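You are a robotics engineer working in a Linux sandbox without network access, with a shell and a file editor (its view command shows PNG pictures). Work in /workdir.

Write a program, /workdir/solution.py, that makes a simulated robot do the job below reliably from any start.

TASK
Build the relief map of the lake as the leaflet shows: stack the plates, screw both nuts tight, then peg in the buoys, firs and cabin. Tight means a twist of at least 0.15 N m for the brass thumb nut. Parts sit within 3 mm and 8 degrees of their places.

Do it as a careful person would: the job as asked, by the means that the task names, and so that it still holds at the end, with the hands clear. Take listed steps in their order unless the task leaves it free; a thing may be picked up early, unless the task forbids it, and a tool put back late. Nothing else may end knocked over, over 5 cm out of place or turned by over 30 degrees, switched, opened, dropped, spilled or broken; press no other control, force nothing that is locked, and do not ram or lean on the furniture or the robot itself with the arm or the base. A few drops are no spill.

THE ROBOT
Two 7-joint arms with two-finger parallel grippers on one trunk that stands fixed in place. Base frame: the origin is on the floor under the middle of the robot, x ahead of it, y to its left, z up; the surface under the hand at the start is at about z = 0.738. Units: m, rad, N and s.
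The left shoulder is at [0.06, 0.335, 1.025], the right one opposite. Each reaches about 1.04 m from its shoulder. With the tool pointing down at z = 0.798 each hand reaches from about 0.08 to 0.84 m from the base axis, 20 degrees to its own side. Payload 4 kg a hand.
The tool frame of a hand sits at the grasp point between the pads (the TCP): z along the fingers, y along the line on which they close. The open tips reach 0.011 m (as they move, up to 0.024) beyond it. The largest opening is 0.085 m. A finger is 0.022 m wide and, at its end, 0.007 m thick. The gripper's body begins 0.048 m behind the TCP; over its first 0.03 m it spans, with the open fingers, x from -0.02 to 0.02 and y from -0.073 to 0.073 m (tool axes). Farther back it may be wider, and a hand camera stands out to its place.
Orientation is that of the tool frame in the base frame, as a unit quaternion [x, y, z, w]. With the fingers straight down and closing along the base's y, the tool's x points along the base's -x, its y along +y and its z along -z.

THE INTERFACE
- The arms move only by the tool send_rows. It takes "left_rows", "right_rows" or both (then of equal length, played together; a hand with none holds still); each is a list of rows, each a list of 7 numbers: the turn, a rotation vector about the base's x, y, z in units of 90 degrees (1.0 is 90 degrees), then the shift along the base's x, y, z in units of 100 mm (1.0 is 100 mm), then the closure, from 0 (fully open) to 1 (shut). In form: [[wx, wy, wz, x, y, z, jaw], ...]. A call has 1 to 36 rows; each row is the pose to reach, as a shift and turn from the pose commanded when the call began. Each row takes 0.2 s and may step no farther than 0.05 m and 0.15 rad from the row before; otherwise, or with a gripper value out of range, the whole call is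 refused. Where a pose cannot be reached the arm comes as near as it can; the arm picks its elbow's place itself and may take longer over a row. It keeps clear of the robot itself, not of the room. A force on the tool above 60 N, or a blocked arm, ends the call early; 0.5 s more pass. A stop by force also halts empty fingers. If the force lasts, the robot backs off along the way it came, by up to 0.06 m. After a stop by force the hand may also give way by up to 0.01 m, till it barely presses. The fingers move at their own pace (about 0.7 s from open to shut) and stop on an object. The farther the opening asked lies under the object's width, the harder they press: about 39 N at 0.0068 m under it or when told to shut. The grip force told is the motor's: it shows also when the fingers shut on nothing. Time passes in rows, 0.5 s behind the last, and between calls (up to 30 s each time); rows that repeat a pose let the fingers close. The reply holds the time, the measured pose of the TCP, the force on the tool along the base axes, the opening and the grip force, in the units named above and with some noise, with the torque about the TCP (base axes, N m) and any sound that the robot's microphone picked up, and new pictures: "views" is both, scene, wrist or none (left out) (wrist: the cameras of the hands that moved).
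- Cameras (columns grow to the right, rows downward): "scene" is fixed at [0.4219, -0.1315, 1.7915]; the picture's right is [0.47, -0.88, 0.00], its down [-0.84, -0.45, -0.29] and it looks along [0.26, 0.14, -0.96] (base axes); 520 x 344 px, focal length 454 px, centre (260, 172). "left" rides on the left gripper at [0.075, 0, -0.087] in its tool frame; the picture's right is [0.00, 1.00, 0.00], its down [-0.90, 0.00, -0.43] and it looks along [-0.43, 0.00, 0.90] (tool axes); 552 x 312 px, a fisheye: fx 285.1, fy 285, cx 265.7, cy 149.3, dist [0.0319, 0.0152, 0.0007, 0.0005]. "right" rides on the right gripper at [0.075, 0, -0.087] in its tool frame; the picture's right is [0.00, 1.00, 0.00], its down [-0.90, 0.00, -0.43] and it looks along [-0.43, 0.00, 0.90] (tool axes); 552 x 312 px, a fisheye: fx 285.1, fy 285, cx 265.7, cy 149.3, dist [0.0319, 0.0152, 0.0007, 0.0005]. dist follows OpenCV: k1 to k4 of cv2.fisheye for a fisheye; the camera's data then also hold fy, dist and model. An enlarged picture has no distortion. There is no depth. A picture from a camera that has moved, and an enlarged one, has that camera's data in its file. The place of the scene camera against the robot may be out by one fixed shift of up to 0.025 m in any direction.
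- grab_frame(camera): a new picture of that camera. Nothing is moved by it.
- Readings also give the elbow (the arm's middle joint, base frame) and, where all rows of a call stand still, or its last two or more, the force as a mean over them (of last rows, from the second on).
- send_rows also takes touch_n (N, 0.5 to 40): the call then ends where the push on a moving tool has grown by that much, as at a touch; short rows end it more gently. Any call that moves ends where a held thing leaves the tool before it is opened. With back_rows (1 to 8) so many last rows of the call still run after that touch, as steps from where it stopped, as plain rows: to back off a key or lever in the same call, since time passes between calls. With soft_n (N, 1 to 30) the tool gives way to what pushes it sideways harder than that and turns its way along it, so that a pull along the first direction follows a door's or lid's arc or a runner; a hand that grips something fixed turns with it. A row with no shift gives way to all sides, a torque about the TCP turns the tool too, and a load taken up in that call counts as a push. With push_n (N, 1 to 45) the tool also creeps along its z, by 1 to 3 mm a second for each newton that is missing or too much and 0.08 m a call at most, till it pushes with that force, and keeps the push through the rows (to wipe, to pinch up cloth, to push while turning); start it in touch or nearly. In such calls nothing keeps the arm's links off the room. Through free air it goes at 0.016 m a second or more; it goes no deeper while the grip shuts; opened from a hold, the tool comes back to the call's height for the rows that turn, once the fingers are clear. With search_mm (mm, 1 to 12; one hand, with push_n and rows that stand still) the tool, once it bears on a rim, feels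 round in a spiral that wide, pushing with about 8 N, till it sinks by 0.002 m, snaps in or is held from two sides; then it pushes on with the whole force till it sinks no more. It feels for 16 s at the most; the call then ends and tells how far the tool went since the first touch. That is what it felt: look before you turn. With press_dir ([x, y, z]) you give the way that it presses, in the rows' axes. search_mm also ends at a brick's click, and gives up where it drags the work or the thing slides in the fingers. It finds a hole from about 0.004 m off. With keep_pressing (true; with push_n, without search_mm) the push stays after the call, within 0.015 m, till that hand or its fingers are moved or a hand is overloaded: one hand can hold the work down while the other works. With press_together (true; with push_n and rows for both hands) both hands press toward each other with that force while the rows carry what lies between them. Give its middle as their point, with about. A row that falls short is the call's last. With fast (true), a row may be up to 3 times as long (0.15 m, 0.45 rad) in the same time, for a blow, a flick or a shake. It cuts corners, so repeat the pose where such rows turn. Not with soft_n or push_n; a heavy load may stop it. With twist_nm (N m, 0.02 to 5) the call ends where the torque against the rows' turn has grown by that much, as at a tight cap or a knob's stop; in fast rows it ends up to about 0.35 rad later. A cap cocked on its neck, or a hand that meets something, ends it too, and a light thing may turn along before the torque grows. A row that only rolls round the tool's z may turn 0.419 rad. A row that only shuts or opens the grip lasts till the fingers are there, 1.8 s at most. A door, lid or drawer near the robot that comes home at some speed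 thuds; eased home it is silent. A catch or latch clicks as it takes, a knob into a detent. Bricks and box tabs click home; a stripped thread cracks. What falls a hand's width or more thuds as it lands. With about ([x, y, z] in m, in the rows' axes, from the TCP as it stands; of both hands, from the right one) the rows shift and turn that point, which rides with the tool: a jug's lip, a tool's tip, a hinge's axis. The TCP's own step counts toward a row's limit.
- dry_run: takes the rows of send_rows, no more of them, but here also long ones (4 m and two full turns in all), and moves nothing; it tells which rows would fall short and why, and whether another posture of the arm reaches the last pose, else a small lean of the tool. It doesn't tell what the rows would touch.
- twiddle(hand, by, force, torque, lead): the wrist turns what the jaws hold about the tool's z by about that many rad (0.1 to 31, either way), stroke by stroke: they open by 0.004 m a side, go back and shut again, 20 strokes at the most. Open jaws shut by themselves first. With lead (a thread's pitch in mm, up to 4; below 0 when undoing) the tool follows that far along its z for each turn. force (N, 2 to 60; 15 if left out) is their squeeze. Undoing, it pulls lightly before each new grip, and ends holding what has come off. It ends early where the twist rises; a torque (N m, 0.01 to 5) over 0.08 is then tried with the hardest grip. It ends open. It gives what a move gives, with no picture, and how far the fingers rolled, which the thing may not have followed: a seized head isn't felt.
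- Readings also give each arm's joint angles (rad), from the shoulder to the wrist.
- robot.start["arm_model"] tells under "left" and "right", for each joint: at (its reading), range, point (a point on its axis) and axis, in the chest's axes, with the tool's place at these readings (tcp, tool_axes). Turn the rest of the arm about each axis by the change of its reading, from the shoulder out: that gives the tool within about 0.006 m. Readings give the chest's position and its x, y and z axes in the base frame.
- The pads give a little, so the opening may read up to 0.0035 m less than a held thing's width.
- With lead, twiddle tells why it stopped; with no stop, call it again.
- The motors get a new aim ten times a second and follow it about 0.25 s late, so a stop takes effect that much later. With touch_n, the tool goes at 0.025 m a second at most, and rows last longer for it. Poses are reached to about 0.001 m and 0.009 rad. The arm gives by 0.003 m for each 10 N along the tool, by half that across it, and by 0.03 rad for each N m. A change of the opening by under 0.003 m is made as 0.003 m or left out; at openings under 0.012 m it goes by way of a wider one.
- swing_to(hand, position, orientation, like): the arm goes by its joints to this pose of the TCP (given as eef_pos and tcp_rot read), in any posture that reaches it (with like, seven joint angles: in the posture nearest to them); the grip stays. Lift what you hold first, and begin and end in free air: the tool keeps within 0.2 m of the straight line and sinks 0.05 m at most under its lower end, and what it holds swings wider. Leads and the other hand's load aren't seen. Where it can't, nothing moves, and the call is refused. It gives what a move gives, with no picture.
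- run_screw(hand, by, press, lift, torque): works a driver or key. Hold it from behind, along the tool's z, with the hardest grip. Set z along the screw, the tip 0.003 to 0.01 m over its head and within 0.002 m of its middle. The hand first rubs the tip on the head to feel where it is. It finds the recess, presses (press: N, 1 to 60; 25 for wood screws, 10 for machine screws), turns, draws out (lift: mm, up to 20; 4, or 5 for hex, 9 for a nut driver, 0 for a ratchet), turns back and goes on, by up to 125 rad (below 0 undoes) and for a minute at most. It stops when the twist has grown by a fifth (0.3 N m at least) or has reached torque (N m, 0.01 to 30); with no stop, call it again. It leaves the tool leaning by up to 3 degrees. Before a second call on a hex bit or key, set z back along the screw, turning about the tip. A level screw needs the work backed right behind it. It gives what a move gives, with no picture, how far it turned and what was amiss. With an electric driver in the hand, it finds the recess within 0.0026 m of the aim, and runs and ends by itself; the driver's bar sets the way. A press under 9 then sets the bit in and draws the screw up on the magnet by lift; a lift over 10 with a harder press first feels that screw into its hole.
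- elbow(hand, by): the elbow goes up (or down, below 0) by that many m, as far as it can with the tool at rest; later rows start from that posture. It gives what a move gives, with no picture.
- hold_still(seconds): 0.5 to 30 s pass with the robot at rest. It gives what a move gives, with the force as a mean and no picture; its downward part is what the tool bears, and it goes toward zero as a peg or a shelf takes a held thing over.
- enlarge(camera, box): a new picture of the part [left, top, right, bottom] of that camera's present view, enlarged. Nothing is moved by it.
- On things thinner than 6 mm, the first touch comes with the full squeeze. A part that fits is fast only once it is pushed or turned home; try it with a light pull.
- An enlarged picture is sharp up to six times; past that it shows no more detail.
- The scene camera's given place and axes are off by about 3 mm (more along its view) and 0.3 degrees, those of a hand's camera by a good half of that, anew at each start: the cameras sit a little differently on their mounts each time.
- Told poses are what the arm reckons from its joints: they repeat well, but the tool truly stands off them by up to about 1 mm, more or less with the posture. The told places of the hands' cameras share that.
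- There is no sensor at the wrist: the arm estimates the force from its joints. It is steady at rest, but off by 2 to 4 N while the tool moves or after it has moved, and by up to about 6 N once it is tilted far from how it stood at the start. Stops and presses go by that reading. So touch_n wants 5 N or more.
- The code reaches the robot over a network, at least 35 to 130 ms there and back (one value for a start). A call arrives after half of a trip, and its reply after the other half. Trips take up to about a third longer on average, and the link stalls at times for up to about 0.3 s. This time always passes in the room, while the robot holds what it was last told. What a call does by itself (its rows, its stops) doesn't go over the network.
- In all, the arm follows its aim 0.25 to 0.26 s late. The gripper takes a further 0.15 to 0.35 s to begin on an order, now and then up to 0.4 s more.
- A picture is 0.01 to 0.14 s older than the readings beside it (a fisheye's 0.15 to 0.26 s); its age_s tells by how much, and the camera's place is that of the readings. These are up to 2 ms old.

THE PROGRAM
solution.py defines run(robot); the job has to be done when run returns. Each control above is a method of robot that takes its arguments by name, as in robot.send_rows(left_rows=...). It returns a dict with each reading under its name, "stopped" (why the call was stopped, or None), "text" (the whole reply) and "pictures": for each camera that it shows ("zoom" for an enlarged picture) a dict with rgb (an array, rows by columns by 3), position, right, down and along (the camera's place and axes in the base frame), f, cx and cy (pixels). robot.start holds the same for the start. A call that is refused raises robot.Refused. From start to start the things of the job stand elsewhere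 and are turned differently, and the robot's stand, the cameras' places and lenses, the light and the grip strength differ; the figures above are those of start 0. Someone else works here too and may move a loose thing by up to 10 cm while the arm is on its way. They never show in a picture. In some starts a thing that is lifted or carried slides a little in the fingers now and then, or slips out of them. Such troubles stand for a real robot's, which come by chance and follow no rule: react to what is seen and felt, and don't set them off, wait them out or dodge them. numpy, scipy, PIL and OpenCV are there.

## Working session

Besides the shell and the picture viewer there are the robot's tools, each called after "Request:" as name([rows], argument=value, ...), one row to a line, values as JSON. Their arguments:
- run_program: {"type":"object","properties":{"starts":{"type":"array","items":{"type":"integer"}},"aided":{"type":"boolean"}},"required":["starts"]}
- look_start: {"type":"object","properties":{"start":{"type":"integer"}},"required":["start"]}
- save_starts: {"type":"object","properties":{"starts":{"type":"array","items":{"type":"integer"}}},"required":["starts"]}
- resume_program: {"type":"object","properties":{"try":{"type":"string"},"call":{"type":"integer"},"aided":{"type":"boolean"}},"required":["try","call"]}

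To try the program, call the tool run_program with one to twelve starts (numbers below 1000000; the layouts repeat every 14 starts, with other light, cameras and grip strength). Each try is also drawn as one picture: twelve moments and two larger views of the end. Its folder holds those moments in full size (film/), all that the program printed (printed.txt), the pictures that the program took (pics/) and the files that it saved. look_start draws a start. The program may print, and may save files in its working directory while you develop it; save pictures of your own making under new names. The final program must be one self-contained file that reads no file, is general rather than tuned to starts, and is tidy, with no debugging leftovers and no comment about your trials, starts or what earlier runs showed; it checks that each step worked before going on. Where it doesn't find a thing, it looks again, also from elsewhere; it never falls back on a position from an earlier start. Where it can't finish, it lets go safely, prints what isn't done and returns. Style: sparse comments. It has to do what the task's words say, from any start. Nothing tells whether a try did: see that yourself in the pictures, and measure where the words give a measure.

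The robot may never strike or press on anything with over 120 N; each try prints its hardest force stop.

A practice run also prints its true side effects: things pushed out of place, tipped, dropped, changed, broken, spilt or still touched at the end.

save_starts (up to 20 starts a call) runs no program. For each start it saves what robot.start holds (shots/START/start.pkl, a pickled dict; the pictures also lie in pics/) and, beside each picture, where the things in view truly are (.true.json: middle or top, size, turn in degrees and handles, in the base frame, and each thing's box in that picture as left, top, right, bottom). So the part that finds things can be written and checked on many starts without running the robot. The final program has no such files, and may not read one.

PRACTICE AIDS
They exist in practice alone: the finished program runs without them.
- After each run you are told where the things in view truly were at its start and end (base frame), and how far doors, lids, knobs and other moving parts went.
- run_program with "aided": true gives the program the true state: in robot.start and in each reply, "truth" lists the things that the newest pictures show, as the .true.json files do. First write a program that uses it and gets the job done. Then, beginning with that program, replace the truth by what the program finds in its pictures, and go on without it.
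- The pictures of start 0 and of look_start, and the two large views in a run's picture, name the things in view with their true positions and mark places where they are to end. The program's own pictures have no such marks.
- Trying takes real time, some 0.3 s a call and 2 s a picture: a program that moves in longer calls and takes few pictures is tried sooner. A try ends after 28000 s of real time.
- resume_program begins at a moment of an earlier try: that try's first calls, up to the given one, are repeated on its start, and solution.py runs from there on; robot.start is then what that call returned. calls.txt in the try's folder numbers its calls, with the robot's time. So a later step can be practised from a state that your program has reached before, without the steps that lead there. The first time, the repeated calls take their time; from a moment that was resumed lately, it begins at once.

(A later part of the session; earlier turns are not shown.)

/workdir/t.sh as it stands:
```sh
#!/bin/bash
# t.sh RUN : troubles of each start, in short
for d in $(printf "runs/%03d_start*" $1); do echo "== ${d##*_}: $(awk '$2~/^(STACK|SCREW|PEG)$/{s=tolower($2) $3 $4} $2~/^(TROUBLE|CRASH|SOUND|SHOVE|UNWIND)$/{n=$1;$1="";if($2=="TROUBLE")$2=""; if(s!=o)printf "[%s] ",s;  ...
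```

```bash
cd /workdir && cat src/g_job.py
```

```text
LAST_TURN = 5.5
PROOFS = 5
FIRM_GRIP = 33


def words(kind):
    return kind + (" plate" if kind in PLATES else " buoy" if kind in BUOYS else "")


def hole_target(board, kind, holes):
    """A part in one of these holes, or near enough to drop the rest of the way."""
    top = THICKNESS[board.kind]
    options = [(T, short ** 2 / 2) for hole in holes for short in ((0,) if board.kind == "rack" else (0, 1, 2.2))
               for T in twins(kind, pose((hole[0] * MM, hole[1] * MM, top - PIN + short * MM)))]
    return Target(board, *map(np.array, zip(*options)), entry=top)


class Job:
    def __init__(self, robot):
        readings = dict(robot.start)
        self.robot = robot
        self.arms = [Arm(robot, side, readings) for side in ("left", "right")]
        self.world = World(table=0.738)
        self.calibrated = set()
        self.setbacks, self.wound, self.proofs = Counter(), Counter(), Counter()
        self.random = np.random.default_rng(0)

    def planner(self, thing=None, ignored=()):
        return Planner(self.world, self.arms, thing, ignored)

    # Moving and looking

    def rise(self, arm, path):
        safe = self.planner(arm.load and arm.load.thing).safe_height(arm, [arm.aim] + path)
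        if arm.aim[2, 3] < safe - 5 * MM:
            arm.lift(safe - arm.aim[2, 3])
        return safe

    def travel(self, arm, goal, above=0.0):
        """Rises, and crosses over to stand at least so far above the goal."""
        safe = self.rise(arm, arm.route(goal))
        goal = arm.drawn_in(shifted(goal, max(safe - goal[2, 3], above) * UP))
        route = arm.route(goal)
        if arm.can_follow(route):
            arm.glide(route)
            if not arm.contorted:
                return
        arm.lift(0.1)
        arm.unwind(arm.drawn_in(shifted(goal, 0.1 * UP)))
        arm.move(goal)

    def park(self, arm):
        rest = pose((0.47, 0.46 * arm.sign, 1.03), tool_axes(0))
        if not close_to(arm.aim, rest, 0.01, 3 * DEG):
            self.travel(arm, rest)

    def engage(self, arm):
        for other in self.arms:
            if other is not arm:
                self.park(other)

    def sweep(self, arm, side):
        """Pictures of one half of the table."""
        pictures = []
        arm.set_opening(FULL_OPENING, wait=False)
        for ahead, lean in ((0.56, 10), (0.75, 20), (0.45, -5)):
            station = pose((ahead, side * arm.sign, 1.07), tool_axes(0, lean * DEG))
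            if arm in self.calibrated:
                self.travel(arm, station)
            else:
                arm.swing(station)
                arm.calibrate()
                self.calibrated.add(arm)
            pictures += [arm.picture(-0.88, 0.06, -0.3), arm.picture(-0.06, 0.88, -0.3)]
        views = [arm.view(picture) for picture in pictures]
        self.park(arm)
        return views

    def survey(self):
        """Finds everything, from further viewpoints if need be; gives what stays unseen."""
        views = []
        for side in (0.27, 0.14, 0.5):
            for arm in sorted(self.arms, key=lambda arm: arm.sign * arm.pose[1, 3]):
                views += self.sweep(arm, side)
            lost = self.world.update(views)
            if not lost:
                break
        return lost

    def look_twice(self, arm, tool, point, radius):
        """Views from either side, above a tool pose."""
        views = []
        for side in (0.03, -0.03):
            self.travel(arm, shifted(tool, side * tool[:3, 1] * [1, 1, 0]), 0.05)
            views.append(arm.look(point, radius))
        return views

    def inspect(self, arm, tool, thing):
        self.engage(arm)
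        arm.set_opening(FULL_OPENING, wait=False)
        if thing.kind in PLATES:
            self.world.refine_board(thing, self.look_twice(arm, tool, thing.centre, 0.13))
        else:
            self.world.refine_part(thing, self.look_twice(arm, self.planner(thing).vantage(arm, tool), thing.centre, 0.05))
        above = np.vstack(thing.bulk)[:, 2].min() - self.world.table
        if abs(above) < 3.5 * MM:
            self.world.table += above / 2

    # Choosing

    def rack_holes(self, thing):
        rack = self.world.boards.get("rack")
        if rack is None or thing.kind not in PEGS:
            return []
        heights = cv2.dilate(self.world.heights(without=[thing]), disc(15))
        return [hole for hole in RACK_HOLES
                if self.world.grid.read(heights, apply(rack.pose, np.r_[hole, 0] * MM)) < rack.pose[2, 3] + 0.018]

    def table_poses(self, thing, rest, count):
        turns = [rot(z=degrees * DEG) @ rest for degrees in range(0, 360, 15)]
        return self.random.permutation(self.planner(thing).free_poses(turns))[:count]

    def parkings(self, part):
        """Anywhere that a part stands upright and out of the way; a peg stands safest in the rack."""
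        holes = self.rack_holes(part)
        table = Target(None, self.table_poses(part, np.eye(3), 400), 2.0 * bool(holes))
        return [hole_target(self.world.boards["rack"], part.kind, holes), table] if holes else [table]

    def stations(self, thing):
        """Places where a thing can be put down to be gripped anew; what stands on its head goes on its side."""
        holes = self.rack_holes(thing) if thing.upright else []
        rest = np.eye(3) if thing.upright else rot(y=90 * DEG) if tilt_of(thing.pose) > 165 * DEG else thing.pose[:3, :3]
        poses = self.table_poses(thing, rest, 200)
        return ([hole_target(self.world.boards["rack"], thing.kind, [hole]) for hole in holes]
                + [Target(None, twins(thing.kind, T), 2.0 * bool(holes)) for T in poses])

    def plan(self, thing, targets, ignored=()):
        planner = self.planner(thing, ignored)
        plan = planner.transfer(targets)
        if plan is None or plan.cost > 3.5:
            return planner.detour(targets, self.stations(thing), plan.cost - 0.3 if plan else np.inf) or plan
        return plan

    def make_room(self, thing, targets, waiting):
        """Gives a plan, after clearing away the parts that would spoil it."""
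        plan = self.plan(thing, targets)
        if plan is None or plan.cost > 3:
            others = [part for part in self.world.loose if part not in (thing, *waiting)]
            ideal = self.plan(thing, targets, others)
            if ideal and (plan is None or (ideal.cost < plan.cost - 1.2 and not self.failures % 2)):
                for part in self.planner(thing).blockers(ideal, others):
                    self.clear_away(part, (thing, *waiting))
                plan = self.plan(thing, targets)
        return plan

    # Taking and putting

    def take(self, thing, plan):
        arm, grip, tool = plan.arm, plan.grip, plan.source
        self.engage(arm)
        arm.set_opening(grip.width + SLACK, wait=False)
        self.travel(arm, tool, 0.04)
        arm.move(tool, 0.005, touch_n=12)
        view = arm.look(thing.centre, SHAPES[thing.kind].radius + 0.012)
        seen, quality = self.fit_near_hand(thing.kind, thing.pose, view, 0.05 * DEG)
        if quality < 0.4 or not close_to(seen, thing.pose, 3 * MM, 6 * DEG):
            if thing.kind in PLATES or self.planner(thing).obscured(view.eye) < 0.2:
                raise Trouble(f"the {words(thing.kind)} has moved")
            seen = thing.pose
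        if thing.kind not in PLATES:
            sideways = tool[:3, 1] * ((apply(seen, SHAPES[thing.kind].centre) - tool[:3, 3]) @ tool[:3, 1])
            if np.linalg.norm(sideways) > 0.5 * MM:
                arm.move(shifted(tool, sideways))
        hold = inverse(arm.pose) @ seen @ inverse(thing.pose) @ tool @ grip.hold
        arm.set_opening(0)
        if abs(arm.opening - grip.width) > 4.5 * MM:
            raise Trouble(f"the fingers missed the {words(thing.kind)}")
        if thing.kind not in PLATES:
            hold[1, 3] = 0
        arm.load = Grip(hold, arm.opening, thing=thing)

    @staticmethod
    def fit_near_hand(kind, guess, view, swivel, doubt=1):
        """One view tells little about a small part's distance, so that is kept."""
        if kind in PLATES:
            return fit(SHAPES[kind], guess, [view], 5 * MM * doubt, np.repeat([3 * MM, 3 * DEG], 3) * doubt)
        ray, across = apply(guess, SHAPES[kind].centre) - view.eye, view.tool[:3, 1]
        ray /= np.linalg.norm(ray)
        spread = [2 * MM * doubt, MM, 0.05 * MM, 0.3 * DEG, swivel * doubt, 0.3 * DEG]
        return fit(SHAPES[kind], guess, [view], 3 * MM * doubt, spread, np.c_[np.cross(across, ray), across, ray])

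    def check_hold(self, arm):
        """Sees how the load sits in the fingers; tells whether it has stayed as it was."""
        load, thing = arm.load, arm.load.thing
        thing.pose = arm.pose @ load.hold
        view = arm.look(thing.centre, SHAPES[thing.kind].radius + 0.012).behind(self.world.rings(thing.kind))
        swivel, quality = (0.1 if thing.kind == "nut" else 2) * DEG, 0
        for doubt in (1, 3):
            if quality < 0.8:
                seen, agreeing = self.fit_near_hand(thing.kind, view.tool @ load.hold, view, swivel, doubt)
                if agreeing > quality + 0.15:
                    thing.pose, quality = seen, agreeing
        if quality < 0.35 or arm.opening < load.width - 4 * MM:
            raise Trouble(f"the {words(thing.kind)} has slipped")
        before, load.hold = load.hold, inverse(view.tool) @ thing.pose
        return close_to(before, load.hold, *((1.2 * MM, DEG) if thing.kind in PLATES else (1.5 * MM, 4 * DEG)))

    def size_up(self, thing, choose):
        """Chooses a way to get at a thing, takes a close look, and chooses again."""
        choice = choose(self.planner(thing))
        if choice:
            arm, tool, _ = choice
            self.inspect(arm, shifted(tool, (thing.centre - apply(tool, tip_depth(0) * UP)) * [1, 1, 0]), thing)
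            choice = choose(Planner(self.world, [arm], thing))
        if not choice:
            raise Trouble(f"there is no way to get at the {words(thing.kind)}")
        return choice

    def shove(self, thing):
        arm, tool, way = self.size_up(thing, Planner.haul if thing.kind in PLATES else Planner.nudge)
        arm.set_opening(0, wait=False)
        self.travel(arm, tool, 0.04)
        arm.move(tool, 0.005, touch_n=12)
        arm.move(shifted(tool, way), 0.005, touch_n=15)
        arm.move(shifted(tool, way - 3 * MM * way / np.linalg.norm(way)))
        self.rise(arm, [])

    def scoop(self, part):
        """Feels its way down either side of a sunken part, and lifts it out."""
        arm, tool, opening = self.size_up(part, Planner.scoop)
        arm.set_opening(opening, wait=False)
        self.travel(arm, tool, 0.04)
        for gap in (GRIP_BANDS[part.kind][2][0] * MM + MM, 0):
            arm.press(shifted(tool, -2 * MM * UP), 2 * MM, 6)
            arm.set_opening(gap)
        if arm.opening < 3 * MM:
            raise Trouble(f"the fingers missed the {words(part.kind)}")
        hold = inverse(arm.pose) @ part.pose
        hold[1, 3] -= apply(hold, SHAPES[part.kind].centre)[1]
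        arm.load = Grip(hold, arm.opening, thing=part)
        self.lay_down(arm, self.planner(part).refuge(arm), 0.01)
        self.release(arm)

    def dislodge(self, thing):
        """Gets a thing that offers no good grip to a better place, pulling out again any peg that hems it in."""
        if thing.kind in PLATES:
            return self.shove(thing)
        planner = self.planner(thing)
        scoop, nudge = planner.scoop(), planner.nudge()
        reach = 0.04 if not (scoop or nudge) else 0.025 if self.failures > 4 else 0
        for place, peg in self.world.pegs_round(thing.centre, reach):
            if self.planner(peg).transfer(self.parkings(peg)):
                self.clear_away(self.world.unfix(place), (thing,))
                return self.dislodge(thing)
        if scoop and (self.failures % 3 < 2 or not nudge):
            self.scoop(thing)
        else:
            self.shove(thing)

    def fetch(self, thing, targets, waiting=()):
        """Takes a thing up so that it can go to one of the targets, by way of other places if need be."""
        for _ in range(4):
            plan = self.make_room(thing, targets, waiting)
            if plan is None:
                self.dislodge(thing)
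                break
            if thing.kind in PLATES and plan.target.board:
                self.measure_seat(plan)
            self.inspect(plan.arm, plan.source, thing)
            plan = Planner(self.world, [plan.arm], thing).transfer([plan.target], limit=plan.cost + 1.5)
            if plan is None:
                continue
            self.take(thing, plan)
            if plan.target in targets:
                return plan
            self.put(plan)
        raise Trouble(f"there was no good grip on the {words(thing.kind)}")

    def measure_seat(self, plan):
        arm, load, goal = plan.arm, plan.arm.load, plan.goal
        self.engage(arm)
        if not load:
            arm.set_opening(FULL_OPENING, wait=False)
        views = self.look_twice(arm, goal @ inverse((load or plan.grip).hold), goal[:3, 3], 0.12)
        self.world.refine_board(plan.target.board, views, load.bulk if load else [])

    def bring(self, plan):
        """Carries the load over its place and takes a close look at both; a plate hides its place."""
        arm, load = plan.arm, plan.arm.load
        if plan.target.board and load.thing.kind not in PLATES:
            self.measure_seat(plan)
        else:
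            self.travel(arm, plan.goal @ inverse(load.hold))
        if not self.check_hold(arm):
            plan.choice = self.planner(load.thing).placing(arm, plan.target)
            if plan.choice is None:
                raise Trouble(f"the {words(load.thing.kind)} has slid too far")

    def hover(self, arm, place):
        """Brings the load to a pose and sees that it is there."""
        if arm.aim[2, 3] > (place @ inverse(arm.load.hold))[2, 3] + 8 * MM:
            self.travel(arm, place @ inverse(arm.load.hold), 0.01)
        for _ in range(3):
            arm.move(place @ inverse(arm.load.hold), 0.005, touch_n=12)
            if self.check_hold(arm):
                break

    def enter(self, plan, depth):
        """Lowers the load about so far into its seat, feeling round the place seen; gives the seated tool pose."""
        arm, target, load = plan.arm, plan.target, plan.arm.load
        rim = target.entry - target.poses[plan.choice, 2, 3]
        for offset in ((0, 0), (0, 0), (-1.3, 0), (1.3, 0), (0, 1.2), (0, -1.2), (-2.6, 0), (2.6, 0)):
            goal = shifted(plan.goal, rot(z=heading_of(plan.goal @ inverse(load.hold)))[:, :2] @ offset * MM)
            self.hover(arm, shifted(goal, (rim + 4 * MM) * UP))
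            high, low = arm.aim, shifted(goal, max(rim - depth, 0) * UP)
            if load.thing.kind in PLATES:
                entered = self.thread(arm, low)
            else:
                short = arm.press(low @ inverse(load.hold), 1.2 * MM, 10)
                entered = short < (4 if target.turning else 1.5) * MM and self.check_hold(arm)
            if entered:
                return goal @ inverse(load.hold)
            arm.move(high)
            self.check_hold(arm)
        raise Trouble(f"the {words(load.thing.kind)} does not go in")

    def thread(self, arm, low):
        """Lowers a plate down both posts, easing it over the step where stud meets post; tells whether it got there."""
        load, holes = arm.load, at_height(POSTS, 0) * MM
        for reach in (0.8 * MM, 1.1 * MM, 1.4 * MM, None):
            arm.press(low @ inverse(load.hold), 1.2 * MM, 9)
            self.check_hold(arm)
            short = np.max((apply(load.thing.pose, holes) - apply(low, holes))[:, 2])
            if reach is None or not 2.5 * MM < short < 8.5 * MM:
                return short <= 2.5 * MM
            level = shifted(low, short * UP) @ inverse(load.hold)
            arm.follow(line(arm.aim, level))
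            arm.follow([shifted(turned(level, rot(z=6 * reach * np.sin(7 * phase)), low[:3, 3]),
                                rot(z=phase) @ [reach * np.sin(5 * phase), 0, -0.7 * MM * phase])
                        for phase in np.linspace(0, np.pi, 36)], touch_n=14)

    def lay_down(self, arm, tool, doubt):
        self.travel(arm, tool)
        arm.move(shifted(tool, doubt * UP), 0.005, touch_n=12)
        arm.press(shifted(tool, -MM * UP), MM, 6)

    def release(self, arm):
        load = arm.load
        load.thing.pose = arm.pose @ load.hold
        arm.set_opening(load.width + RELEASE)
        arm.load = None
        arm.move(shifted(arm.aim, 0.05 * UP), 0.012)

    def put(self, plan):
        """A peg is pressed home before it is let go, as it may bounce out of its hole."""
        arm, target, thing = plan.arm, plan.target, plan.arm.load.thing
        self.bring(plan)
        if not target.board:
            self.lay_down(arm, plan.goal @ inverse(arm.load.hold), 4 * MM)
            return self.release(arm)
        tool = self.enter(plan, (12 if thing.kind in PLATES else 5.5) * MM)
        rest = (target.poses[0] - target.poses[plan.choice])[2, 3] * UP
        if thing.kind in PLATES:
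            arm.press(tool, 3 * MM, 12)
        else:
            arm.press(shifted(tool, rest - MM * UP), MM, 7)
        self.release(arm)
        thing.pose = shifted(plan.goal, rest)

    # The steps

    def clear_away(self, part, waiting=()):
        self.put(self.fetch(part, self.parkings(part), waiting))

    def in_the_way(self, plate):
        """The loose parts that lie on a plate or the base, or stand by them."""
        grid = self.world.grid
        image = np.zeros(grid.shape, np.float32)
        for solid in plate.bulk + self.world.boards["base"].bulk:
            grid.cover(image, solid)
        under, near = cv2.erode(image, disc(2)), cv2.dilate(image, disc(5))
        return [part for part in self.world.loose if grid.read(near if part.upright else under, np.vstack(part.bulk)).any()]

    def stack(self, name):
        world, base, plate = self.world, self.world.boards.get("base"), self.world.boards.get(name)
        if base is None or plate is None:
            raise Trouble(f"the base or the {words(name)} is not to be seen")
        for part in self.in_the_way(plate):
            self.clear_away(part)
        if apart(plate.pose, base.pose)[0] < 0.18 and plate.pose[2, 3] > world.table + 4 * MM:
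            self.put(self.fetch(plate, [Target(None, self.table_poses(plate, np.eye(3), 400))]))
        target = Target(base, inverse(base.pose) @ world.next_seat[None], entry=POST_TOP)
        plan = self.fetch(plate, [target])
        self.put(plan)
        self.inspect(plan.arm, shifted(plan.arm.aim, -0.05 * UP), plate)
        if not close_to(plate.pose, world.next_seat, 4 * MM, 2.5 * DEG):
            raise Trouble(f"the {words(plate.kind)} does not lie flat on the stack")
        world.add_to_stack(plate)

    def handiest(self, kind, target):
        def cost(part):
            if part in on_stack:
                return apart(part.pose, target.in_world()[0])[0] - 1
            plan = self.planner(part).transfer([target])
            return plan.cost if plan else 100 + self.random.random()

        on_stack = self.in_the_way(self.world.top)
        parts = [part for part in self.world.loose if part.kind == kind]
        if not parts:
            raise Trouble(f"no {words(kind)} is to be seen")
        part = min(parts, key=cost)
        if not part.upright:
            self.clear_away(part)
        return part

    def look_at_seat(self, arm, tool, part):
        """Measures the stack, and a part that should be on it; tells whether the part is there."""
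        self.engage(arm)
        arm.set_opening(FULL_OPENING, wait=False)
        views = self.look_twice(arm, tool, part.centre, 0.07)
        self.world.refine_board(self.world.top, views)
        return self.world.refine_seated(part, views)

    def peg(self, place):
        kind, plate, hole = place
        target = hole_target(self.world.boards[plate], kind, [hole])
        part = self.handiest(kind, target)
        if not target.holds(part, 4 * MM):
            plan = self.fetch(part, [target])
            self.put(plan)
            if not self.look_at_seat(plan.arm, shifted(plan.arm.aim, -0.05 * UP), part) or not target.holds(part):
                raise Trouble(f"the {words(kind)} does not sit in its hole")
        self.world.fix(place, part)

    def start_nut(self, post, target):
        nut = self.handiest("nut", target)
        plan = self.fetch(nut, [target])
        arm = plan.arm
        self.bring(plan)
        self.enter(plan, 3 * MM)
        stroke = self.planner(nut).stroke(arm, arm.aim, plan.goal[:3, 3], back=False)
        arm.follow(stroke, twist_nm=0.35)
        self.wound[post], self.proofs[post] = apart(stroke[0], arm.aim)[1], 0
        self.release(arm)
        self.world.fix(post, nut)

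    def thread_left(self, post):
        """About how far the nut has yet to be turned."""
        return max(2 * np.pi * THREAD / PITCH - self.wound[post], 0)

    def find_nut(self, plan, post):
        """Looks at a nut on its post; gives the point on the plate under it."""
        nut = self.world.fitted[post]
        nut.pose = expected = shifted(plan.goal, self.thread_left(post) * PITCH / (2 * np.pi) * UP)
        seen = self.look_at_seat(plan.arm, plan.goal @ inverse(plan.grip.hold), nut)
        if not seen or np.linalg.norm((nut.pose - plan.goal)[:2, 3]) > 3 * MM:
            nut.pose = expected
            raise Trouble("the nut is not to be seen on its post")
        return np.r_[nut.pose[:2, 3], plan.goal[2, 3]]

    def reach_nut(self, arm, tool):
        arm.set_opening(NUT + SLACK, wait=False)
        self.travel(arm, tool, 0.04)
        arm.move(tool, 0.005, touch_n=12)

    @staticmethod
    def turn_nut(arm, stroke, pace=1, **options):
        """One stroke with the hardest grip, and back with open fingers; gives the angle and the grip's force."""
        arm.set_opening(0)
        if abs(arm.opening - NUT) > 3 * MM:
            raise Trouble("the fingers missed the nut")
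        arm.follow(stroke[::pace], **options)
        angle, squeeze = apart(stroke[0], arm.aim)[1], arm.squeeze
        arm.set_opening(NUT + SLACK)
        arm.glide(stroke[nearest(stroke, arm.aim)::-1])
        return angle, squeeze

    def run_down(self, plan, post):
        """Winds the nut down in long strokes, up to its last turn."""
        arm, foot = plan.arm, self.find_nut(plan, post)
        tool = pose(foot, plan.goal[:3, :3]) @ inverse(plan.grip.hold)
        stroke = self.planner(self.world.fitted[post]).stroke(arm, tool, foot)
        self.reach_nut(arm, stroke[0])
        for _ in range(50):
            if self.thread_left(post) > LAST_TURN:
                self.wound[post] += self.turn_nut(arm, stroke, twist_nm=0.35)[0]
        arm.lift(0.03)

    def flick(self, arm, nut, tool, foot):
        """Fingers that slip early pass on more twist in a quick stroke than in a slow one."""
        stroke = self.planner(nut).stroke(arm, tool, foot)
        stroke = stroke[max(nearest(stroke, tool) - 3, 0):][:7]
        arm.move(stroke[0])
        for _ in range(5):
            self.turn_nut(arm, stroke, pace=3, fast=True)

    def tighten(self, plan, post):
        """Short rolls, lest the stack turn along, until the nut withstands the twist; tells whether it does."""
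        arm, nut, foot = plan.arm, self.world.fitted[post], self.find_nut(plan, post)
        tool = self.planner(nut).rolling_grip(arm, heading_of(plan.goal @ inverse(plan.grip.hold)), foot)
        self.reach_nut(arm, tool)
        for _ in range(35):
            _, squeeze = self.turn_nut(arm, [turned(tool, rot(z=-0.04 * step), foot) for step in range(6)], twist_nm=0.25)
            arm.move(tool @ pose(R=rot(z=-0.25)))
            self.proofs[post] += arm.roll(0.5, max(TIGHT, 0.005 * squeeze))
            arm.move(tool)
            if self.proofs[post] >= PROOFS:
                break
        if squeeze < FIRM_GRIP:
            self.flick(arm, nut, tool, foot)
        arm.lift(0.03)
        self.wound[post] += LAST_TURN
        return self.proofs[post] >= PROOFS

    def screw(self, post):
        target = Target(self.world.boards["base"], twins("nut", pose(np.r_[post, 44] * MM)), entry=POST_TOP, turning=True)
        if post not in self.world.fitted:
            self.start_nut(post, target)
        plan = self.planner(self.world.fitted[post]).transfer([target])
        if plan is None:
            raise Trouble("there is no way to turn the nut")
        if self.thread_left(post) > LAST_TURN:
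            self.run_down(plan, post)
        tight = self.tighten(plan, post)
        self.find_nut(plan, post)
        if not (tight and target.holds(self.world.fitted[post])):
            raise Trouble("the nut is not tight")
        self.world.tight.add(post)

    # The whole job

    def steps_left(self):
        world = self.world
        return ([(f"stacking the {name} plate", self.stack, name) for name in PLATES if name not in world.stack]
                + [("tightening a nut", self.screw, post) for post in POSTS if post not in world.tight]
                + [(f"pegging a {words(place[0])} into the {place[1]} plate", self.peg, place)
                   for place in PLACES if place not in world.fitted])

    @property
    def failures(self):
        """How often the present step has gone wrong."""
        return self.setbacks[len(self.steps_left())]

    def recover(self):
        """Empties both hands and takes them clear."""
        for arm in self.arms:
            if arm.load and arm.opening > arm.load.width - 4 * MM:
                self.lay_down(arm, self.planner(arm.load.thing).refuge(arm), 0.02 if self.failures < 3 else 0.06)
                self.release(arm)
            arm.load = None
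            arm.set_opening(arm.opening + RELEASE)
            self.rise(arm, [])

    def give_up(self):
        """Lowers whatever is still held until it rests, and lets go of it."""
        for arm in self.arms:
            with suppress(Trouble):
                if arm.load:
                    arm.press(shifted(arm.aim, (self.world.table - arm.aim[2, 3]) * UP), 2 * MM, 7)
                    self.release(arm)

    def run(self):
        for _ in range(45):
            try:
                self.recover()
                self.survey()
                if not self.steps_left() or self.failures > 8:
                    break
                for _, step, what in self.steps_left():
                    for arm in self.arms:
                        arm.whim = self.random.uniform(0, 0.7) if self.failures > 1 else 0.0
                    step(what)
            except Exception as trouble:
                print("Looking again, as", trouble)
                self.setbacks[len(self.steps_left())] += 1
                if self.failures > 11:
                    break
        self.give_up()


def run(robot):
    job = Job(robot)
    job.run()
    print("Not done: " + ", ".join(text for text, _, _ in job.steps_left()) if job.steps_left() else "The map is built.")
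```

```bash
cd /workdir && for s in 99 101 102 106; do ./t.sh 41 | grep "start$s:" | tr ';' '\n' | cut -c1-170; done; cat exp/r17.py
```

```text
== start99: [stackblue] #110 left arm was stopped: stopped in row 8 (left hand): held thi
 [screw(-85,-55)] #351 UNWIND
 [peg(red,blue,(-38.4500,-6.0000))] #858 DROP red top
 #908 there was no good grip on red buoy
 #986 left hand did not arrive: stopped in row 7 (left hand): held
 [peg(white,teal,(54.0000,-26.5000))] #1155 DROP white side
 [peg(red,teal,(33.5500,34.6000))] #1234 left hand did not arrive: stopped in row 13 (left hand): hel
 #1346 red buoy does not sit in its hole
 [peg(fir,green,(53,60))] #1457 DROP fir top
 [peg(fir,green,(-90,-24))] #1585"
 #1628 fingers missed fir
 [peg(white,purple,(-15.4000,8.8000))] #1678 there was no good grip on white buoy
 #1743 UNWIND
 #1773 there was no good grip on fir
 #1779 UNWIND
 [peg(red,blue,(-38.4500,-6.0000))] #1853 SHOVE red@[693, 98, 776]tilt90
 #1865 there was no good grip on red buoy
 #1915"
 #1958 fingers missed red buoy
 [peg(red,teal,(33.5500,34.6000))] #2142 no red buoy is to be seen
 #2228"
 #2314"
 #2398 there was no good grip on white buoy
 [peg(white,purple,(-15.4000,8.8000))] #2518 white buoy does not sit in its hole
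 #2626 left hand did not arrive: something holds it back
 #2629"
 [peg(red,teal,(33.5500,34.6000))] #2758 no red buoy is to be seen
 #2844"
 
== start101: [peg(yellow,teal,(-35.9500,40.0000))] #1021 yellow buoy has moved
 #1027 UNWIND
 [peg(fir,green,(53,60))] #1117 right hand did not arrive: stopped in row 7 (right hand): he
 [peg(fir,green,(-88,57))] #1206 DROP fir top
 #1256 there was no good grip on fir
 #1347 right hand did not arrive: stopped in row 18 (right hand): h
 #1352 UNWIND
 #1454"
 [peg(fir,green,(-90,-24))] #1485 SHOVE fir@[856, 57, 753]tilt104
 #1485 there is no way to get at fir
 #1515 SHOVE fir@[857, 57, 753]tilt103
 #1515 there is no way to get at fir
 #1545 SHOVE fir@[857, 57, 753]tilt104
 #1545 there is no way to get at fir
 #1575 SHOVE fir@[857, 57, 753]tilt103
 #1575 there is no way to get at fir
 #1605 SHOVE fir@[857, 57, 753]tilt103
 #1605 there is no way to get at fir
 #1635 SHOVE fir@[857, 57, 752]tilt103
 #1635 there is no way to get at fir
 #1665 SHOVE fir@[857, 57, 753]tilt103
 #1665 there is no way to get at fir
 #1695 SHOVE fir@[857, 57, 753]tilt103
 #1695 there is no way to get at fir
 #1725 SKIPPED fir@[857, 57, 753]tilt103
 [peg(cabin,green,(82,-55))] #1739 right hand did not arrive: stopped in row 6 (right hand): he
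 
== start102: [stackblue] #172 left arm was stopped: stopped in row 6 (left hand): held thi
 [stackteal] #253 left hand did not arrive: stopped in row 9 (left hand): held
 [screw(-85,-55)] #412 DROP nut top
 [screw(85,55)] #626 SOUND {'heard': 'thud'}
 #626 DROP nut side
 #670 left hand did not arrive: stopped in row 7 (left hand): held
 #716 left hand did not arrive: stopped in row 10 (left hand): hel
 #791 nut has moved
 #833"
 #903 left arm was stopped: stopped in row 7 (left hand): held thi
 #951 fingers missed nut
 #993 nut has moved
 [peg(red,blue,(-38.4500,-6.0000))] #1338 DROP red top
 [peg(white,teal,(54.0000,-26.5000))] #1454 right hand did not arrive: stopped in row 31 (right hand): h
 #1491 white part is not where it was
 [peg(yellow,teal,(-35.9500,40.0000))] #1634 DROP yellow top
 [peg(fir,green,(53,60))] #1720 DROP fir side
 [peg(fir,green,(-88,57))] #1813 there was no good grip on fir
 #1863"
 #1913 left hand did not arrive: stopped in row 14 (left hand): hel
 [peg(cabin,green,(82,-55))] #2138 DROP cabin top
 #2180 fingers missed cabin
 #2231 there was no good grip on cabin
 #2282"
 #2333"
 #2364 SHOVE cabin@[497, -2, 737]tilt69
 #2377 there was no good grip on cabin
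 #2427"
 
== start106: [stackblue] #201 blue plate has moved
 [screw(-85,-55)] #378 DROP nut side
 [screw(85,55)] #710 UNWIND
 #736 SOUND {'heard': 'thud'}
 #736 DROP nut side
 #802 nut has moved
 #850 right hand did not arrive: stopped in row 23 (right hand): h
 #899 right arm was stopped: stopped in row 6 (right hand): held t
 #904 UNWIND
 #1013 nut is not to be seen on its post
 #1049 SHOVE nut@[764, -29, 804]tilt145
 #1063 there was no good grip on nut
 #1119"
 #1195 fingers missed nut
 #1237 nut has moved
 
CAP = 5500
RNG = np.random.default_rng(int(time.time() * 1e6) % 2**31)
DROPPED = set()
_enter = Job.enter
def enter(self, plan, depth):
    arm = plan.arm; kind = arm.load.thing.kind; n = len(self.steps_left())
    if plan.target.board.kind != 'rack' and n in (12, 11, 9, 7, 5, 4, 3, 2, 1) and n not in DROPPED:
        DROPPED.add(n)
        if RNG.random() < .35:
            u = RNG.uniform(-1, 1, 2); where = RNG.random() < .45
            local = u * [.085, .06] if where else u / abs(u).max() * [.1, .07] * RNG.uniform(1.1, 1.25)
            xy = apply(self.world.top.pose, np.r_[local, 0])[:2]
            now = (arm.aim @ arm.load.hold)[:3, 3]
            self.travel(arm, shifted(arm.aim, np.r_[xy - now[:2], 0]))
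            arm.set_opening(arm.load.width + .02); arm.load = None
            raise Trouble(f'DROP {kind} ' + ('top' if where else 'side'))
    return _enter(self, plan, depth)
Job.enter = enter
_peg = Job.peg
def peg(self, place):
    if self.failures > 7:
        c = [p for p in self.world.loose if p.kind == place[0]]
        if c:
            p = min(c, key=lambda p: np.linalg.norm(p.centre - self.world.top.centre) + .2 * p.upright)
            note('TROUBLE SKIPPED', desc(p)); return self.world.fix(place, p)
    return _peg(self, place)
Job.peg = peg
```

```bash
cd /workdir && cat src/d_world.py
```

```text
class Grid:
    """Square cells over the table; rows run along the base's y and columns along its x."""

    corner = np.array([0.0, -0.9])

    def __init__(self, cell):
        self.cell = cell
        self.shape = (round(1.8 / cell), round(1.3 / cell))

    def points(self, z):
        rows, columns = np.indices(self.shape, np.float32) * self.cell
        return np.dstack([columns + self.corner[0], rows + self.corner[1], np.full(self.shape, z)])

    def cells(self, points):
        return np.int32(np.clip((points[..., :2] - self.corner) / self.cell + 0.5, 0, np.array(self.shape[::-1]) - 1))

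    def read(self, image, points):
        cells = self.cells(points)
        return image[cells[..., 1], cells[..., 0]]

    def cover(self, image, solid):
        """Raises the cells under a convex solid to its top."""
        cells = self.cells(solid)
        low, high = cells.min(0), cells.max(0) + 1
        patch = image[low[1]:high[1], low[0]:high[0]]
        inside = cv2.fillConvexPoly(np.zeros(patch.shape, np.uint8), cv2.convexHull(cells - low), 1) > 0
        patch[inside] = np.maximum(patch[inside], solid[:, 2].max())

    def mosaic(self, views, images, z):
        """The mean of the images, laid on the level z."""
        points = self.points(z)
        total, count = np.zeros((2, *self.shape), np.float32)
        for view, image in zip(views, images):
            pixels, seen = np.float32(view.project(points)), np.float32(1 - view.hidden)
            total += cv2.remap(cv2.blur(image * seen, (3, 3)), pixels, None, cv2.INTER_LINEAR)
            count += cv2.remap(seen, pixels, None, cv2.INTER_LINEAR)
        return total / np.maximum(count, 1)


def disc(radius):
    return cv2.getStructuringElement(cv2.MORPH_ELLIPSE, (2 * round(radius) + 1,) * 2)


def board_evidence(name, view):
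    if name == "rack":
        light = np.log(cv2.GaussianBlur(view.rgb[..., 0], (0, 0), 1) + 6)
        dots = cv2.morphologyEx(light, cv2.MORPH_BLACKHAT, np.ones((17, 17))) > 0.5
        return np.float32(dots & (cv2.blur(view.mask(("wood",)), (21, 21)) > 0.5))
    return view.mask({"base": ("walnut", "patch"), "leaflet": ("white", "grey")}.get(name, (name,)))


def board_template(name):
    """Where the evidence for a board should and should not be, in mm about the middle of the picture."""
    half = 240 if name == "leaflet" else 140
    image = np.zeros((2 * half + 1, 2 * half + 1), np.float32)
    if name == "rack":
        areas = [(circle(12) * 3.5 + hole + [aside, 0], -0.5 if aside else 1)
                 for hole in RACK_HOLES + [RACK_SLOT] for aside in (-15, 0, 15)]
    elif name == "leaflet":
        areas = [(rectangle(230, 20), -1), (rectangle(210, 10) + [0, 10], 1)]
    else:
        areas = [(rectangle(112, 82), -2), (rectangle(100, 70), 1)] + ([(SHORES[name], -1)] if name in PLATES else [])
    for polygon, value in areas:
        cv2.fillPoly(image, [np.int32(polygon + half)], value)
    return cv2.GaussianBlur(image, (0, 0), 1.5) / np.sum(image > 0)


class Thing:
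    def __init__(self, kind, T):
        self.kind, self.pose = kind, T
        self.score = 0.0

    @property
    def centre(self):
        return apply(self.pose, SHAPES[self.kind].centre)

    @property
    def upright(self):
        return tilt_of(self.pose) < 10 * DEG

    @property
    def bulk(self):
        return [apply(self.pose, points) for points in BULK[self.kind]]

    def painted(self, colour):
        return [apply(self.pose, points) for points, colours in SHAPES[self.kind].solids if colours == colour]


def bulk_of(things):
    return [solid for thing in things for solid in thing.bulk]


def colour_of(kind):
    return SHAPES[kind].solids[0][1]


def resting(kind, R, xy, level):
    """The pose of a thing turned by R that rests on the level with its middle over xy."""
    lowest = (np.vstack(BULK[kind]) @ R[2]).min()
    return pose(np.r_[xy[:2] - (R @ SHAPES[kind].centre)[:2], level - lowest], R)


def centred(part, pixel, view):
    """Moves a part, at its height, until the middle of its coloured area lies on the pixel."""
    corner = np.int32(pixel - 0.04 * view.scale(part.centre))
    drawn = cv2.moments(view.draw(part.painted(colour_of(part.kind)), corner, 2 * np.int32(pixel - corner)))
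    middle = corner + np.array([drawn["m10"], drawn["m01"]]) / max(drawn["m00"], 1)
    part.pose[:3, 3] += view.on_plane(pixel, part.centre[2]) - view.on_plane(middle, part.centre[2])
    return part


def overlap(part, views, masks):
    """Intersection over union between a part's expected picture and the pixels of its colour near it."""
    common = either = 0.0
    for view, mask in zip(views, masks):
        pixel, scale = view.project(part.centre), view.scale(part.centre)
        if view.shows(pixel):
            low, high = np.int32(np.clip(pixel + np.c_[[-0.026, 0.026]] * scale, 0, view.size))
            window = np.s_[low[1]:high[1], low[0]:high[0]]
            drawn, walls = (view.draw(part.painted(colour), low, high - low) & (1 - view.hidden[window])
                            for colour in (colour_of(part.kind), DARK))
            if walls.any():
                dark = np.uint8(view.mask(DARK + ("red",))[window])
                either += np.count_nonzero(walls > dark) / scale ** 2 / 2
                drawn &= 1 - (dark > mask[window]) * cv2.dilate(walls, disc(0.002 * scale))
            seen = mask[window] & cv2.dilate(drawn, np.ones((int(0.008 * scale) | 1,) * 2, np.uint8))
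            common += np.count_nonzero(drawn & seen) / scale ** 2
            either += np.count_nonzero(drawn | seen) / scale ** 2
    return common / max(either, 1e-9)


def shows_hole(face, views):
    """Above zero if the views see a nut's hole in the face that looks along -z of this pose, below if they see none."""
    rings = apply(face, [at_height(circle(16) * radius, 0) * MM for radius in np.arange(1, 5.6, 0.5)])
    evidence = 0.0
    for view in views:
        sight, pixels = face[:3, 3] - view.eye, np.float32(view.project(rings))
        if face[:3, 2] @ sight > 0.3 * np.linalg.norm(sight) and view.shows(pixels).all():
            light = np.log(cv2.remap(cv2.blur(view.rgb[..., 1], (3, 3)), pixels, None, cv2.INTER_LINEAR) + 6)
            evidence += (light[2:] - light[:-2]).max(0).mean() - 0.33
    return evidence


def right_way_up(seen, believed, views):
    """A nut's outline is the same either way up; its hole tells which."""
    return max(seen, seen @ pose(14 * MM * UP, rot(x=np.pi)),
               key=lambda T: shows_hole(T, views) + 0.02 * T[:3, 2] @ believed[:3, 2])


class World:
    """Where things are believed to be."""

    grid = Grid(1 * MM)

    def __init__(self, table):
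        self.table = table
        self.boards = {}
        self.stack = ["base"]
        self.loose = []
        self.fitted = {}
        self.tight = set()
        self.tabletop = None

    @property
    def parts(self):
        return self.loose + list(self.fitted.values())

    @property
    def top(self):
        return self.boards[self.stack[-1]]

    @property
    def next_seat(self):
        return self.boards["base"].pose @ pose(sum(THICKNESS[name] for name in self.stack) * UP)

    def search_board(self, name, views, level):
        """Finds a board anywhere in the views; gives its pose and how well it fits."""
        grid = Grid(2 * MM if name == "rack" else 4 * MM)
        evidence = grid.mosaic(views, [board_evidence(name, view) for view in views], level + THICKNESS.get(name, 0))
        template, shrink = board_template(name), MM / grid.cell
        half = len(template) // 2
        side = 2 * round(half * shrink) + 1
        remote = 0
        if name == "rack" and name in self.boards:
            remote = 0.5 * np.linalg.norm(grid.points(level) - self.boards[name].pose[:3, 3], axis=2)
        guesses = []
        for degrees in range(-130, -50, 2) if name == "leaflet" else range(0, 360 if name in PLATES else 180, 3):
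            warp = cv2.getRotationMatrix2D((half, half), -degrees, shrink)
            warp[:, 2] += side // 2 - half
            scores = cv2.filter2D(evidence, -1, cv2.warpAffine(template, warp, (side, side)))
            _, score, _, cell = cv2.minMaxLoc(scores - remote)
            guesses.append((score, cell, degrees))
        _, cell, degrees = max(guesses)
        place = np.r_[grid.corner + np.array(cell) * grid.cell, level]
        near = [view for view in views if view.shows(view.project(place), -120)]
        lift, tilt = (0.02, 10 * DEG) if name in PLATES else (0.001, 0.1 * DEG)
        spread = [0.02, 0.02, lift, tilt, tilt, 10 * DEG]
        fits = [fit(SHAPES[name], pose(place, rot(z=(degrees + flip) * DEG)), near,
                    4 * MM if name == "rack" else 12 * MM, spread) for flip in ((0,) if name == "leaflet" else (0, 180))]
        return max(fits, key=lambda result: result[1])

    def find_board(self, name, views):
        """Looks for a board where it was, then anywhere; tells whether it was found."""
        fits, level = [], self.table
        if name in self.boards:
            lift, tilt = (3 * MM, DEG) if name not in self.stack else (0.3 * MM, 0.1 * DEG)
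            fits.append(self.fit_board(self.boards[name], views, 5 * MM, [3 * MM, 3 * MM, lift, tilt, tilt, DEG]))
        if name in self.stack:
            level += 2 * MM + sum(THICKNESS[lower] for lower in self.stack[:-1])
        for raised in (0, 0.02, 0.045) if name in PLATES and name not in self.stack else (0,):
            if all(quality < (0.3 if name == "rack" else 0.7) for _, quality in fits):
                fits.append(self.search_board(name, views, level + raised))
        T, quality = max(fits, key=lambda result: result[1])
        found = quality > (0.15 if name in ("leaflet", "rack") else 0.4)
        if found:
            self.set_board(name, T)
        return found

    def set_board(self, name, T):
        """Notes a new pose; what is stacked with the board or pegged into it goes along."""
        board = self.boards.setdefault(name, Thing(name, T))
        change = (levelled(T) if name in self.stack or name == "rack" else T) @ inverse(board.pose)
        stack = [self.boards[other] for other in self.stack if other in self.boards] + list(self.fitted.values())
        for thing in stack if name in self.stack else [board]:
            thing.pose = change @ thing.pose

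    def add_to_stack(self, plate):
        plate.pose = levelled(plate.pose)
        plate.pose[2, 3] = self.next_seat[2, 3]
        self.stack.append(plate.kind)

    def fit_board(self, board, views, reach, spread, load=()):
        """Fits the edges of a board that nothing above it hides."""
        higher = self.stack[self.stack.index(board.kind) + 1:] if board.kind in self.stack else []
        shape, covers = SHAPES[board.kind], bulk_of(self.parts + [self.boards[name] for name in higher])
        if board.kind == "base" and higher:
            shape, covers = SHAPES["posts"], bulk_of(self.parts)
        views = [view.behind(covers + [apply(view.tool, solid) for solid in load]) for view in views]
        return fit(shape, board.pose, views, reach, spread)

    def refine_board(self, board, views, load=()):
        stacked = board.kind in self.stack
        top = self.top if stacked else board
        tilt = 0.1 * DEG if stacked or board.kind == "rack" else 3 * DEG
        T, quality = self.fit_board(top, views, (4 if top.kind == "rack" else 6) * MM, [3 * MM] * 3 + [tilt, tilt, 2 * DEG], load)
        if quality < 0.58:
            raise Trouble(f"the {top.kind} board is not where it was")
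        self.set_board(top.kind, T)
        if board is not top:
            board.pose, _ = self.fit_board(board, views, 2 * MM, [MM, MM, 0.02 * MM, 1e-4, 1e-4, 0.3 * DEG], load)

    def refine_part(self, part, views):
        found = [other for other in self.detect(colour_of(part.kind), views)
                 if other.kind == part.kind and np.linalg.norm(other.centre - part.centre) < 0.02]
        if not found:
            raise Trouble(f"the {part.kind} part is not where it was")
        seen = min(found, key=lambda other: np.linalg.norm(other.centre - part.centre))
        tilt = (0.05 if seen.upright else 3) * DEG
        T, _ = fit(SHAPES[part.kind], seen.pose, views, 2.5 * MM, [3 * MM] * 3 + [tilt, tilt, 3 * DEG])
        part.pose = right_way_up(T, part.pose, views) if part.kind == "nut" else T

    def refine_seated(self, part, views):
        def in_front(view):
            reach = np.linalg.norm(part.centre - view.eye)
            return bulk_of(other for other in self.parts if np.linalg.norm(other.centre - view.eye) < reach)

        tilt = (0.5 if part.kind == "nut" else 3) * DEG
        T, quality = fit(SHAPES[part.kind], part.pose, [view.behind(in_front(view)) for view in views], 3 * MM,
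                         [2 * MM] * 3 + [tilt, tilt, 5 * DEG])
        part.pose = T
        return quality > 0.4

    def rings(self, kind):
        """The rings, printed round the holes, that share a buoy's colour."""
        return [apply(self.boards[plate].pose, at_height(circle(12) * 5.3 + hole, 8) * MM)
                for part, plate, hole in PLACES if part == kind and kind in BUOYS and plate in self.boards]

    def fix(self, place, part):
        self.loose.remove(part)
        self.fitted[place] = part

    def unfix(self, place):
        self.loose.append(self.fitted.pop(place))
        return self.loose[-1]

    def pegs_round(self, point, reach):
        """The places and seated pegs within reach of a point, the nearest first."""
        gaps = {place: np.linalg.norm(self.fitted[place].centre - point) for place in PLACES if place in self.fitted}
        return [(place, self.fitted[place]) for place in sorted(gaps, key=gaps.get) if gaps[place] < reach]

    def levels(self, point, radius=0.0):
        """The heights on which something could stand at the point and round it."""
        points = point + at_height(np.r_[[[0, 0]], circle(8) * radius], 0)
        heights = np.full(len(points), self.table)
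        for name, board in self.boards.items():
            if name == "leaflet":
                continue
            local = apply(inverse(board.pose), points)[:, :2] / MM
            on = np.all(abs(local) < HALF_SIZE[name], 1)
            top = np.full(len(points), apply(board.pose, np.r_[local[0] * MM, THICKNESS[name]])[2])
            holes = [place for _, plate, place in PLACES if plate == name]
            for hole in RACK_HOLES + [RACK_SLOT] if name == "rack" else holes + POSTS:
                top[0] -= PIN * (np.linalg.norm(local[0] - hole) < 2 + radius / MM)
            if name in PLATES:
                on &= [cv2.pointPolygonTest(np.float32(SHORES[name]), tuple(xy), False) < 0 for xy in local]
            heights = np.where(on, np.maximum(heights, top), heights)
        return heights

    def at_rest(self, kinds, pixel, view, mask):
        """Parts that could stand or lie where a view shows a spot of their colour."""
        top = self.levels(view.on_plane(pixel, self.table + 0.035), 0.02).max()
        heights = [self.levels(view.on_plane(pixel, z + 0.015), 0.008) for z in (self.table, top)]
        for kind in kinds:
            for level, (about_x, about_y) in itertools.product(np.unique(np.round(heights, 3)), RESTS[kind]):
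                turns = range(0, 360, 15) if about_x or about_y else range(0, 180, 15) if kind == "cabin" else [0]
                parts = []
                for degrees in turns:
                    R = rot(z=degrees * DEG) @ rot(about_x * DEG, about_y * DEG)
                    part = centred(Thing(kind, resting(kind, R, view.on_plane(pixel, level + 0.012), level)), pixel, view)
                    if abs(self.levels(part.centre, 0.004) - level).min() > 0.002:
                        break
                    parts.append(part)
                yield from sorted(parts, key=lambda part: -overlap(part, [view], [mask]))[:2]

    def askew(self, kinds, pixel, view, views, masks):
        """Parts at any tilt, at the depth on which the views agree."""
        points = np.array([view.on_plane(pixel, self.table + z) for z in np.arange(0.006, 0.075, 0.002)])
        votes = sum(cv2.remap(cv2.GaussianBlur(np.float32(mask), (0, 0), 0.006 * other.scale(points[0])),
                              np.float32(other.project(points))[None], None, cv2.INTER_LINEAR)
                    for other, mask in zip(views, masks))
        for kind, tilt, degrees in itertools.product(kinds, range(20, 180, 20), range(0, 360, 20)):
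            for spin in range(0, 180, 30) if kind == "cabin" else [0]:
                part = Thing(kind, pose(R=rot(z=degrees * DEG) @ rot(y=tilt * DEG) @ rot(z=spin * DEG)))
                part.pose[:3, 3] = points[np.argmax(votes)] - part.painted(colour_of(kind))[0].mean(0)
                yield centred(part, pixel, view)

    def explain(self, kinds, pixel, view, views, masks):
        """The part that best explains a spot of colour in one view, or None."""
        def fitted(parts, spread, doubt):
            for part in sorted(parts, key=lambda part: -overlap(part, views, masks) - 0.1 * part.upright)[:4]:
                part.pose, _ = fit(SHAPES[part.kind], part.pose, views, 2.5 * MM, spread)
                part.score = overlap(part, views, masks) - doubt * (not part.upright)
                yield part

        parts = list(fitted(self.at_rest(kinds, pixel, view, masks[views.index(view)]),
                            [2 * MM, 2 * MM, 0.5 * MM, 0.1 * DEG, 0.1 * DEG, 8 * DEG], 0.05))
        if all(part.score < 0.75 for part in parts) and np.ptp([other.eye for other in views], axis=0).max() > 0.03:
            parts += fitted(self.askew(kinds, pixel, view, views, masks), np.repeat([3 * MM, 12 * DEG], 3), 0.12)
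        return max(parts, key=lambda part: part.score, default=None)

    def loose_colour(self, colour, view, scale):
        """Where a view shows a colour that nothing fixed accounts for."""
        known = [solid for part in self.fitted.values() for solid in part.painted(colour)]
        if "leaflet" in self.boards:
            known.append(apply(self.boards["leaflet"].pose, SHAPES["leaflet"].points))
        mask, gloss, shade, murk = (np.uint8(view.mask(names)) for names in (colour, ("brass",), ("grey",), ("brown",)))
        if "yellow" in colour:
            mask |= gloss & cv2.morphologyEx(mask, cv2.MORPH_CLOSE, disc(0.003 * scale))
        if "blue" in self.stack:
            # The lake's floor is as grey as a shaded white buoy, and brass looks brown down there.
            lake = view.draw([apply(self.boards["blue"].pose, at_height(SHORES["blue"], 0) * MM)])
            mask = mask | (lake & murk) if "brass" in colour else mask & (1 - (lake & shade))
        return mask & (1 - view.hidden) & (1 - cv2.dilate(view.draw(known), disc(0.003 * scale)))

    def detect(self, colour, views):
        """All loose parts of a colour that the views show."""
        kinds = [kind for kind in COUNTS if colour_of(kind) == colour]
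        scales = [view.scale(view.on_plane(view.size / 2, self.table)) for view in views]
        masks = [self.loose_colour(colour, view, scale) for view, scale in zip(views, scales)]
        unexplained = [mask.copy() for mask in masks]
        parts = []
        for _ in range(24):
            spots = []
            for index, (view, scale) in enumerate(zip(views, scales)):
                solid = cv2.morphologyEx(unexplained[index], cv2.MORPH_OPEN, disc(0.002 * scale))
                count, labels, stats, middles = cv2.connectedComponentsWithStats(solid)
                for label in range(1, count):
                    area = stats[label, cv2.CC_STAT_AREA] / (scale * MM) ** 2
                    if 40 < area < 1500 and self.grid.read(self.tabletop, view.on_plane(middles[label], self.table + 0.02)):
                        whole = view.shows(middles[label] + circle(8) * 0.012 * scale).all()
                        spots.append((area + 1500 * whole, index, middles[label], labels == label))
            if not spots:
                break
            _, index, pixel, spot = max(spots, key=lambda item: item[0])
            place = views[index].on_plane(pixel, self.table + 0.02)
            near = [i for i, view in enumerate(views) if i == index or view.shows(view.project(place), 15)]
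            part = self.explain(kinds, pixel, views[index], [views[i] for i in near], [masks[i] for i in near])
            if part and part.score > 0.45 and all(np.linalg.norm(part.centre - other.centre) > 0.01 for other in parts):
                parts.append(part)
                for view, scale, mask in zip(views, scales, unexplained):
                    mask &= 1 - cv2.dilate(view.draw(part.bulk), disc(0.002 * scale))
            else:
                unexplained[index][spot] = 0
        return sorted(parts, key=lambda part: -part.score)

    def map_table(self, views):
        wood = Grid(4 * MM).mosaic(views, [view.mask(("wood",)) for view in views], self.table)
        heights = self.heights()
        bare = np.uint8((cv2.resize(wood, self.grid.shape[::-1]) > 0.5) | (heights > self.table + MM))
        _, areas = cv2.connectedComponents(cv2.morphologyEx(bare, cv2.MORPH_CLOSE, np.ones((55, 55), np.uint8)))
        largest = areas == np.bincount(areas[areas > 0], minlength=2).argmax()
        self.tabletop = cv2.erode(np.uint8(largest), np.ones((51, 51), np.uint8))
        self.tabletop &= cv2.erode(np.uint8(heights < self.table + 0.12), np.ones((101, 101), np.uint8))

    def missing(self, kind):
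        return COUNTS[kind] - sum(part.kind == kind for part in self.parts)

    def update(self, views):
        """Finds everything anew; gives the names of what was not found."""
        self.loose = []
        lost = [name for name in PLATES if name not in self.stack and not self.find_board(name, views)]
        plates = [self.boards[name] for name in PLATES if name not in self.stack + lost]
        if plates and "base" not in self.boards:
            self.table = np.median([plate.pose[2, 3] for plate in plates])
        covering = [plate for plate in plates if "base" in self.boards and apart(plate.pose, self.next_seat)[0] < 0.09]
        for plate in covering:
            if close_to(plate.pose, self.next_seat, 4 * MM, 2.5 * DEG):
                self.add_to_stack(plate)
        lost += [name for name in self.stack[-1:] * (not covering) + ["rack", "leaflet"] if not self.find_board(name, views)]
        self.map_table(views)
        for place, part in list(self.fitted.items()):
            near = [view for view in views if view.shows(view.project(part.centre))]
            masks = [np.uint8(view.mask(colour_of(part.kind))) for view in near]
            if near and place not in self.tight and overlap(part, near, masks) < (0.38 if place in POSTS else 0.3):
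                del self.fitted[place]
        for colour in dict.fromkeys(colour_of(kind) for kind in COUNTS if self.missing(kind)):
            for part in self.detect(colour, views):
                if self.missing(part.kind):
                    self.loose.append(part)
        return lost + [kind for kind in COUNTS if self.missing(kind)]

    def heights(self, without=()):
        """The height of whatever is uppermost, cell by cell."""
        image = np.full(self.grid.shape, self.table, np.float32)
        for solid in bulk_of(thing for thing in self.parts + list(self.boards.values()) if thing not in without):
            self.grid.cover(image, solid)
        return image
```

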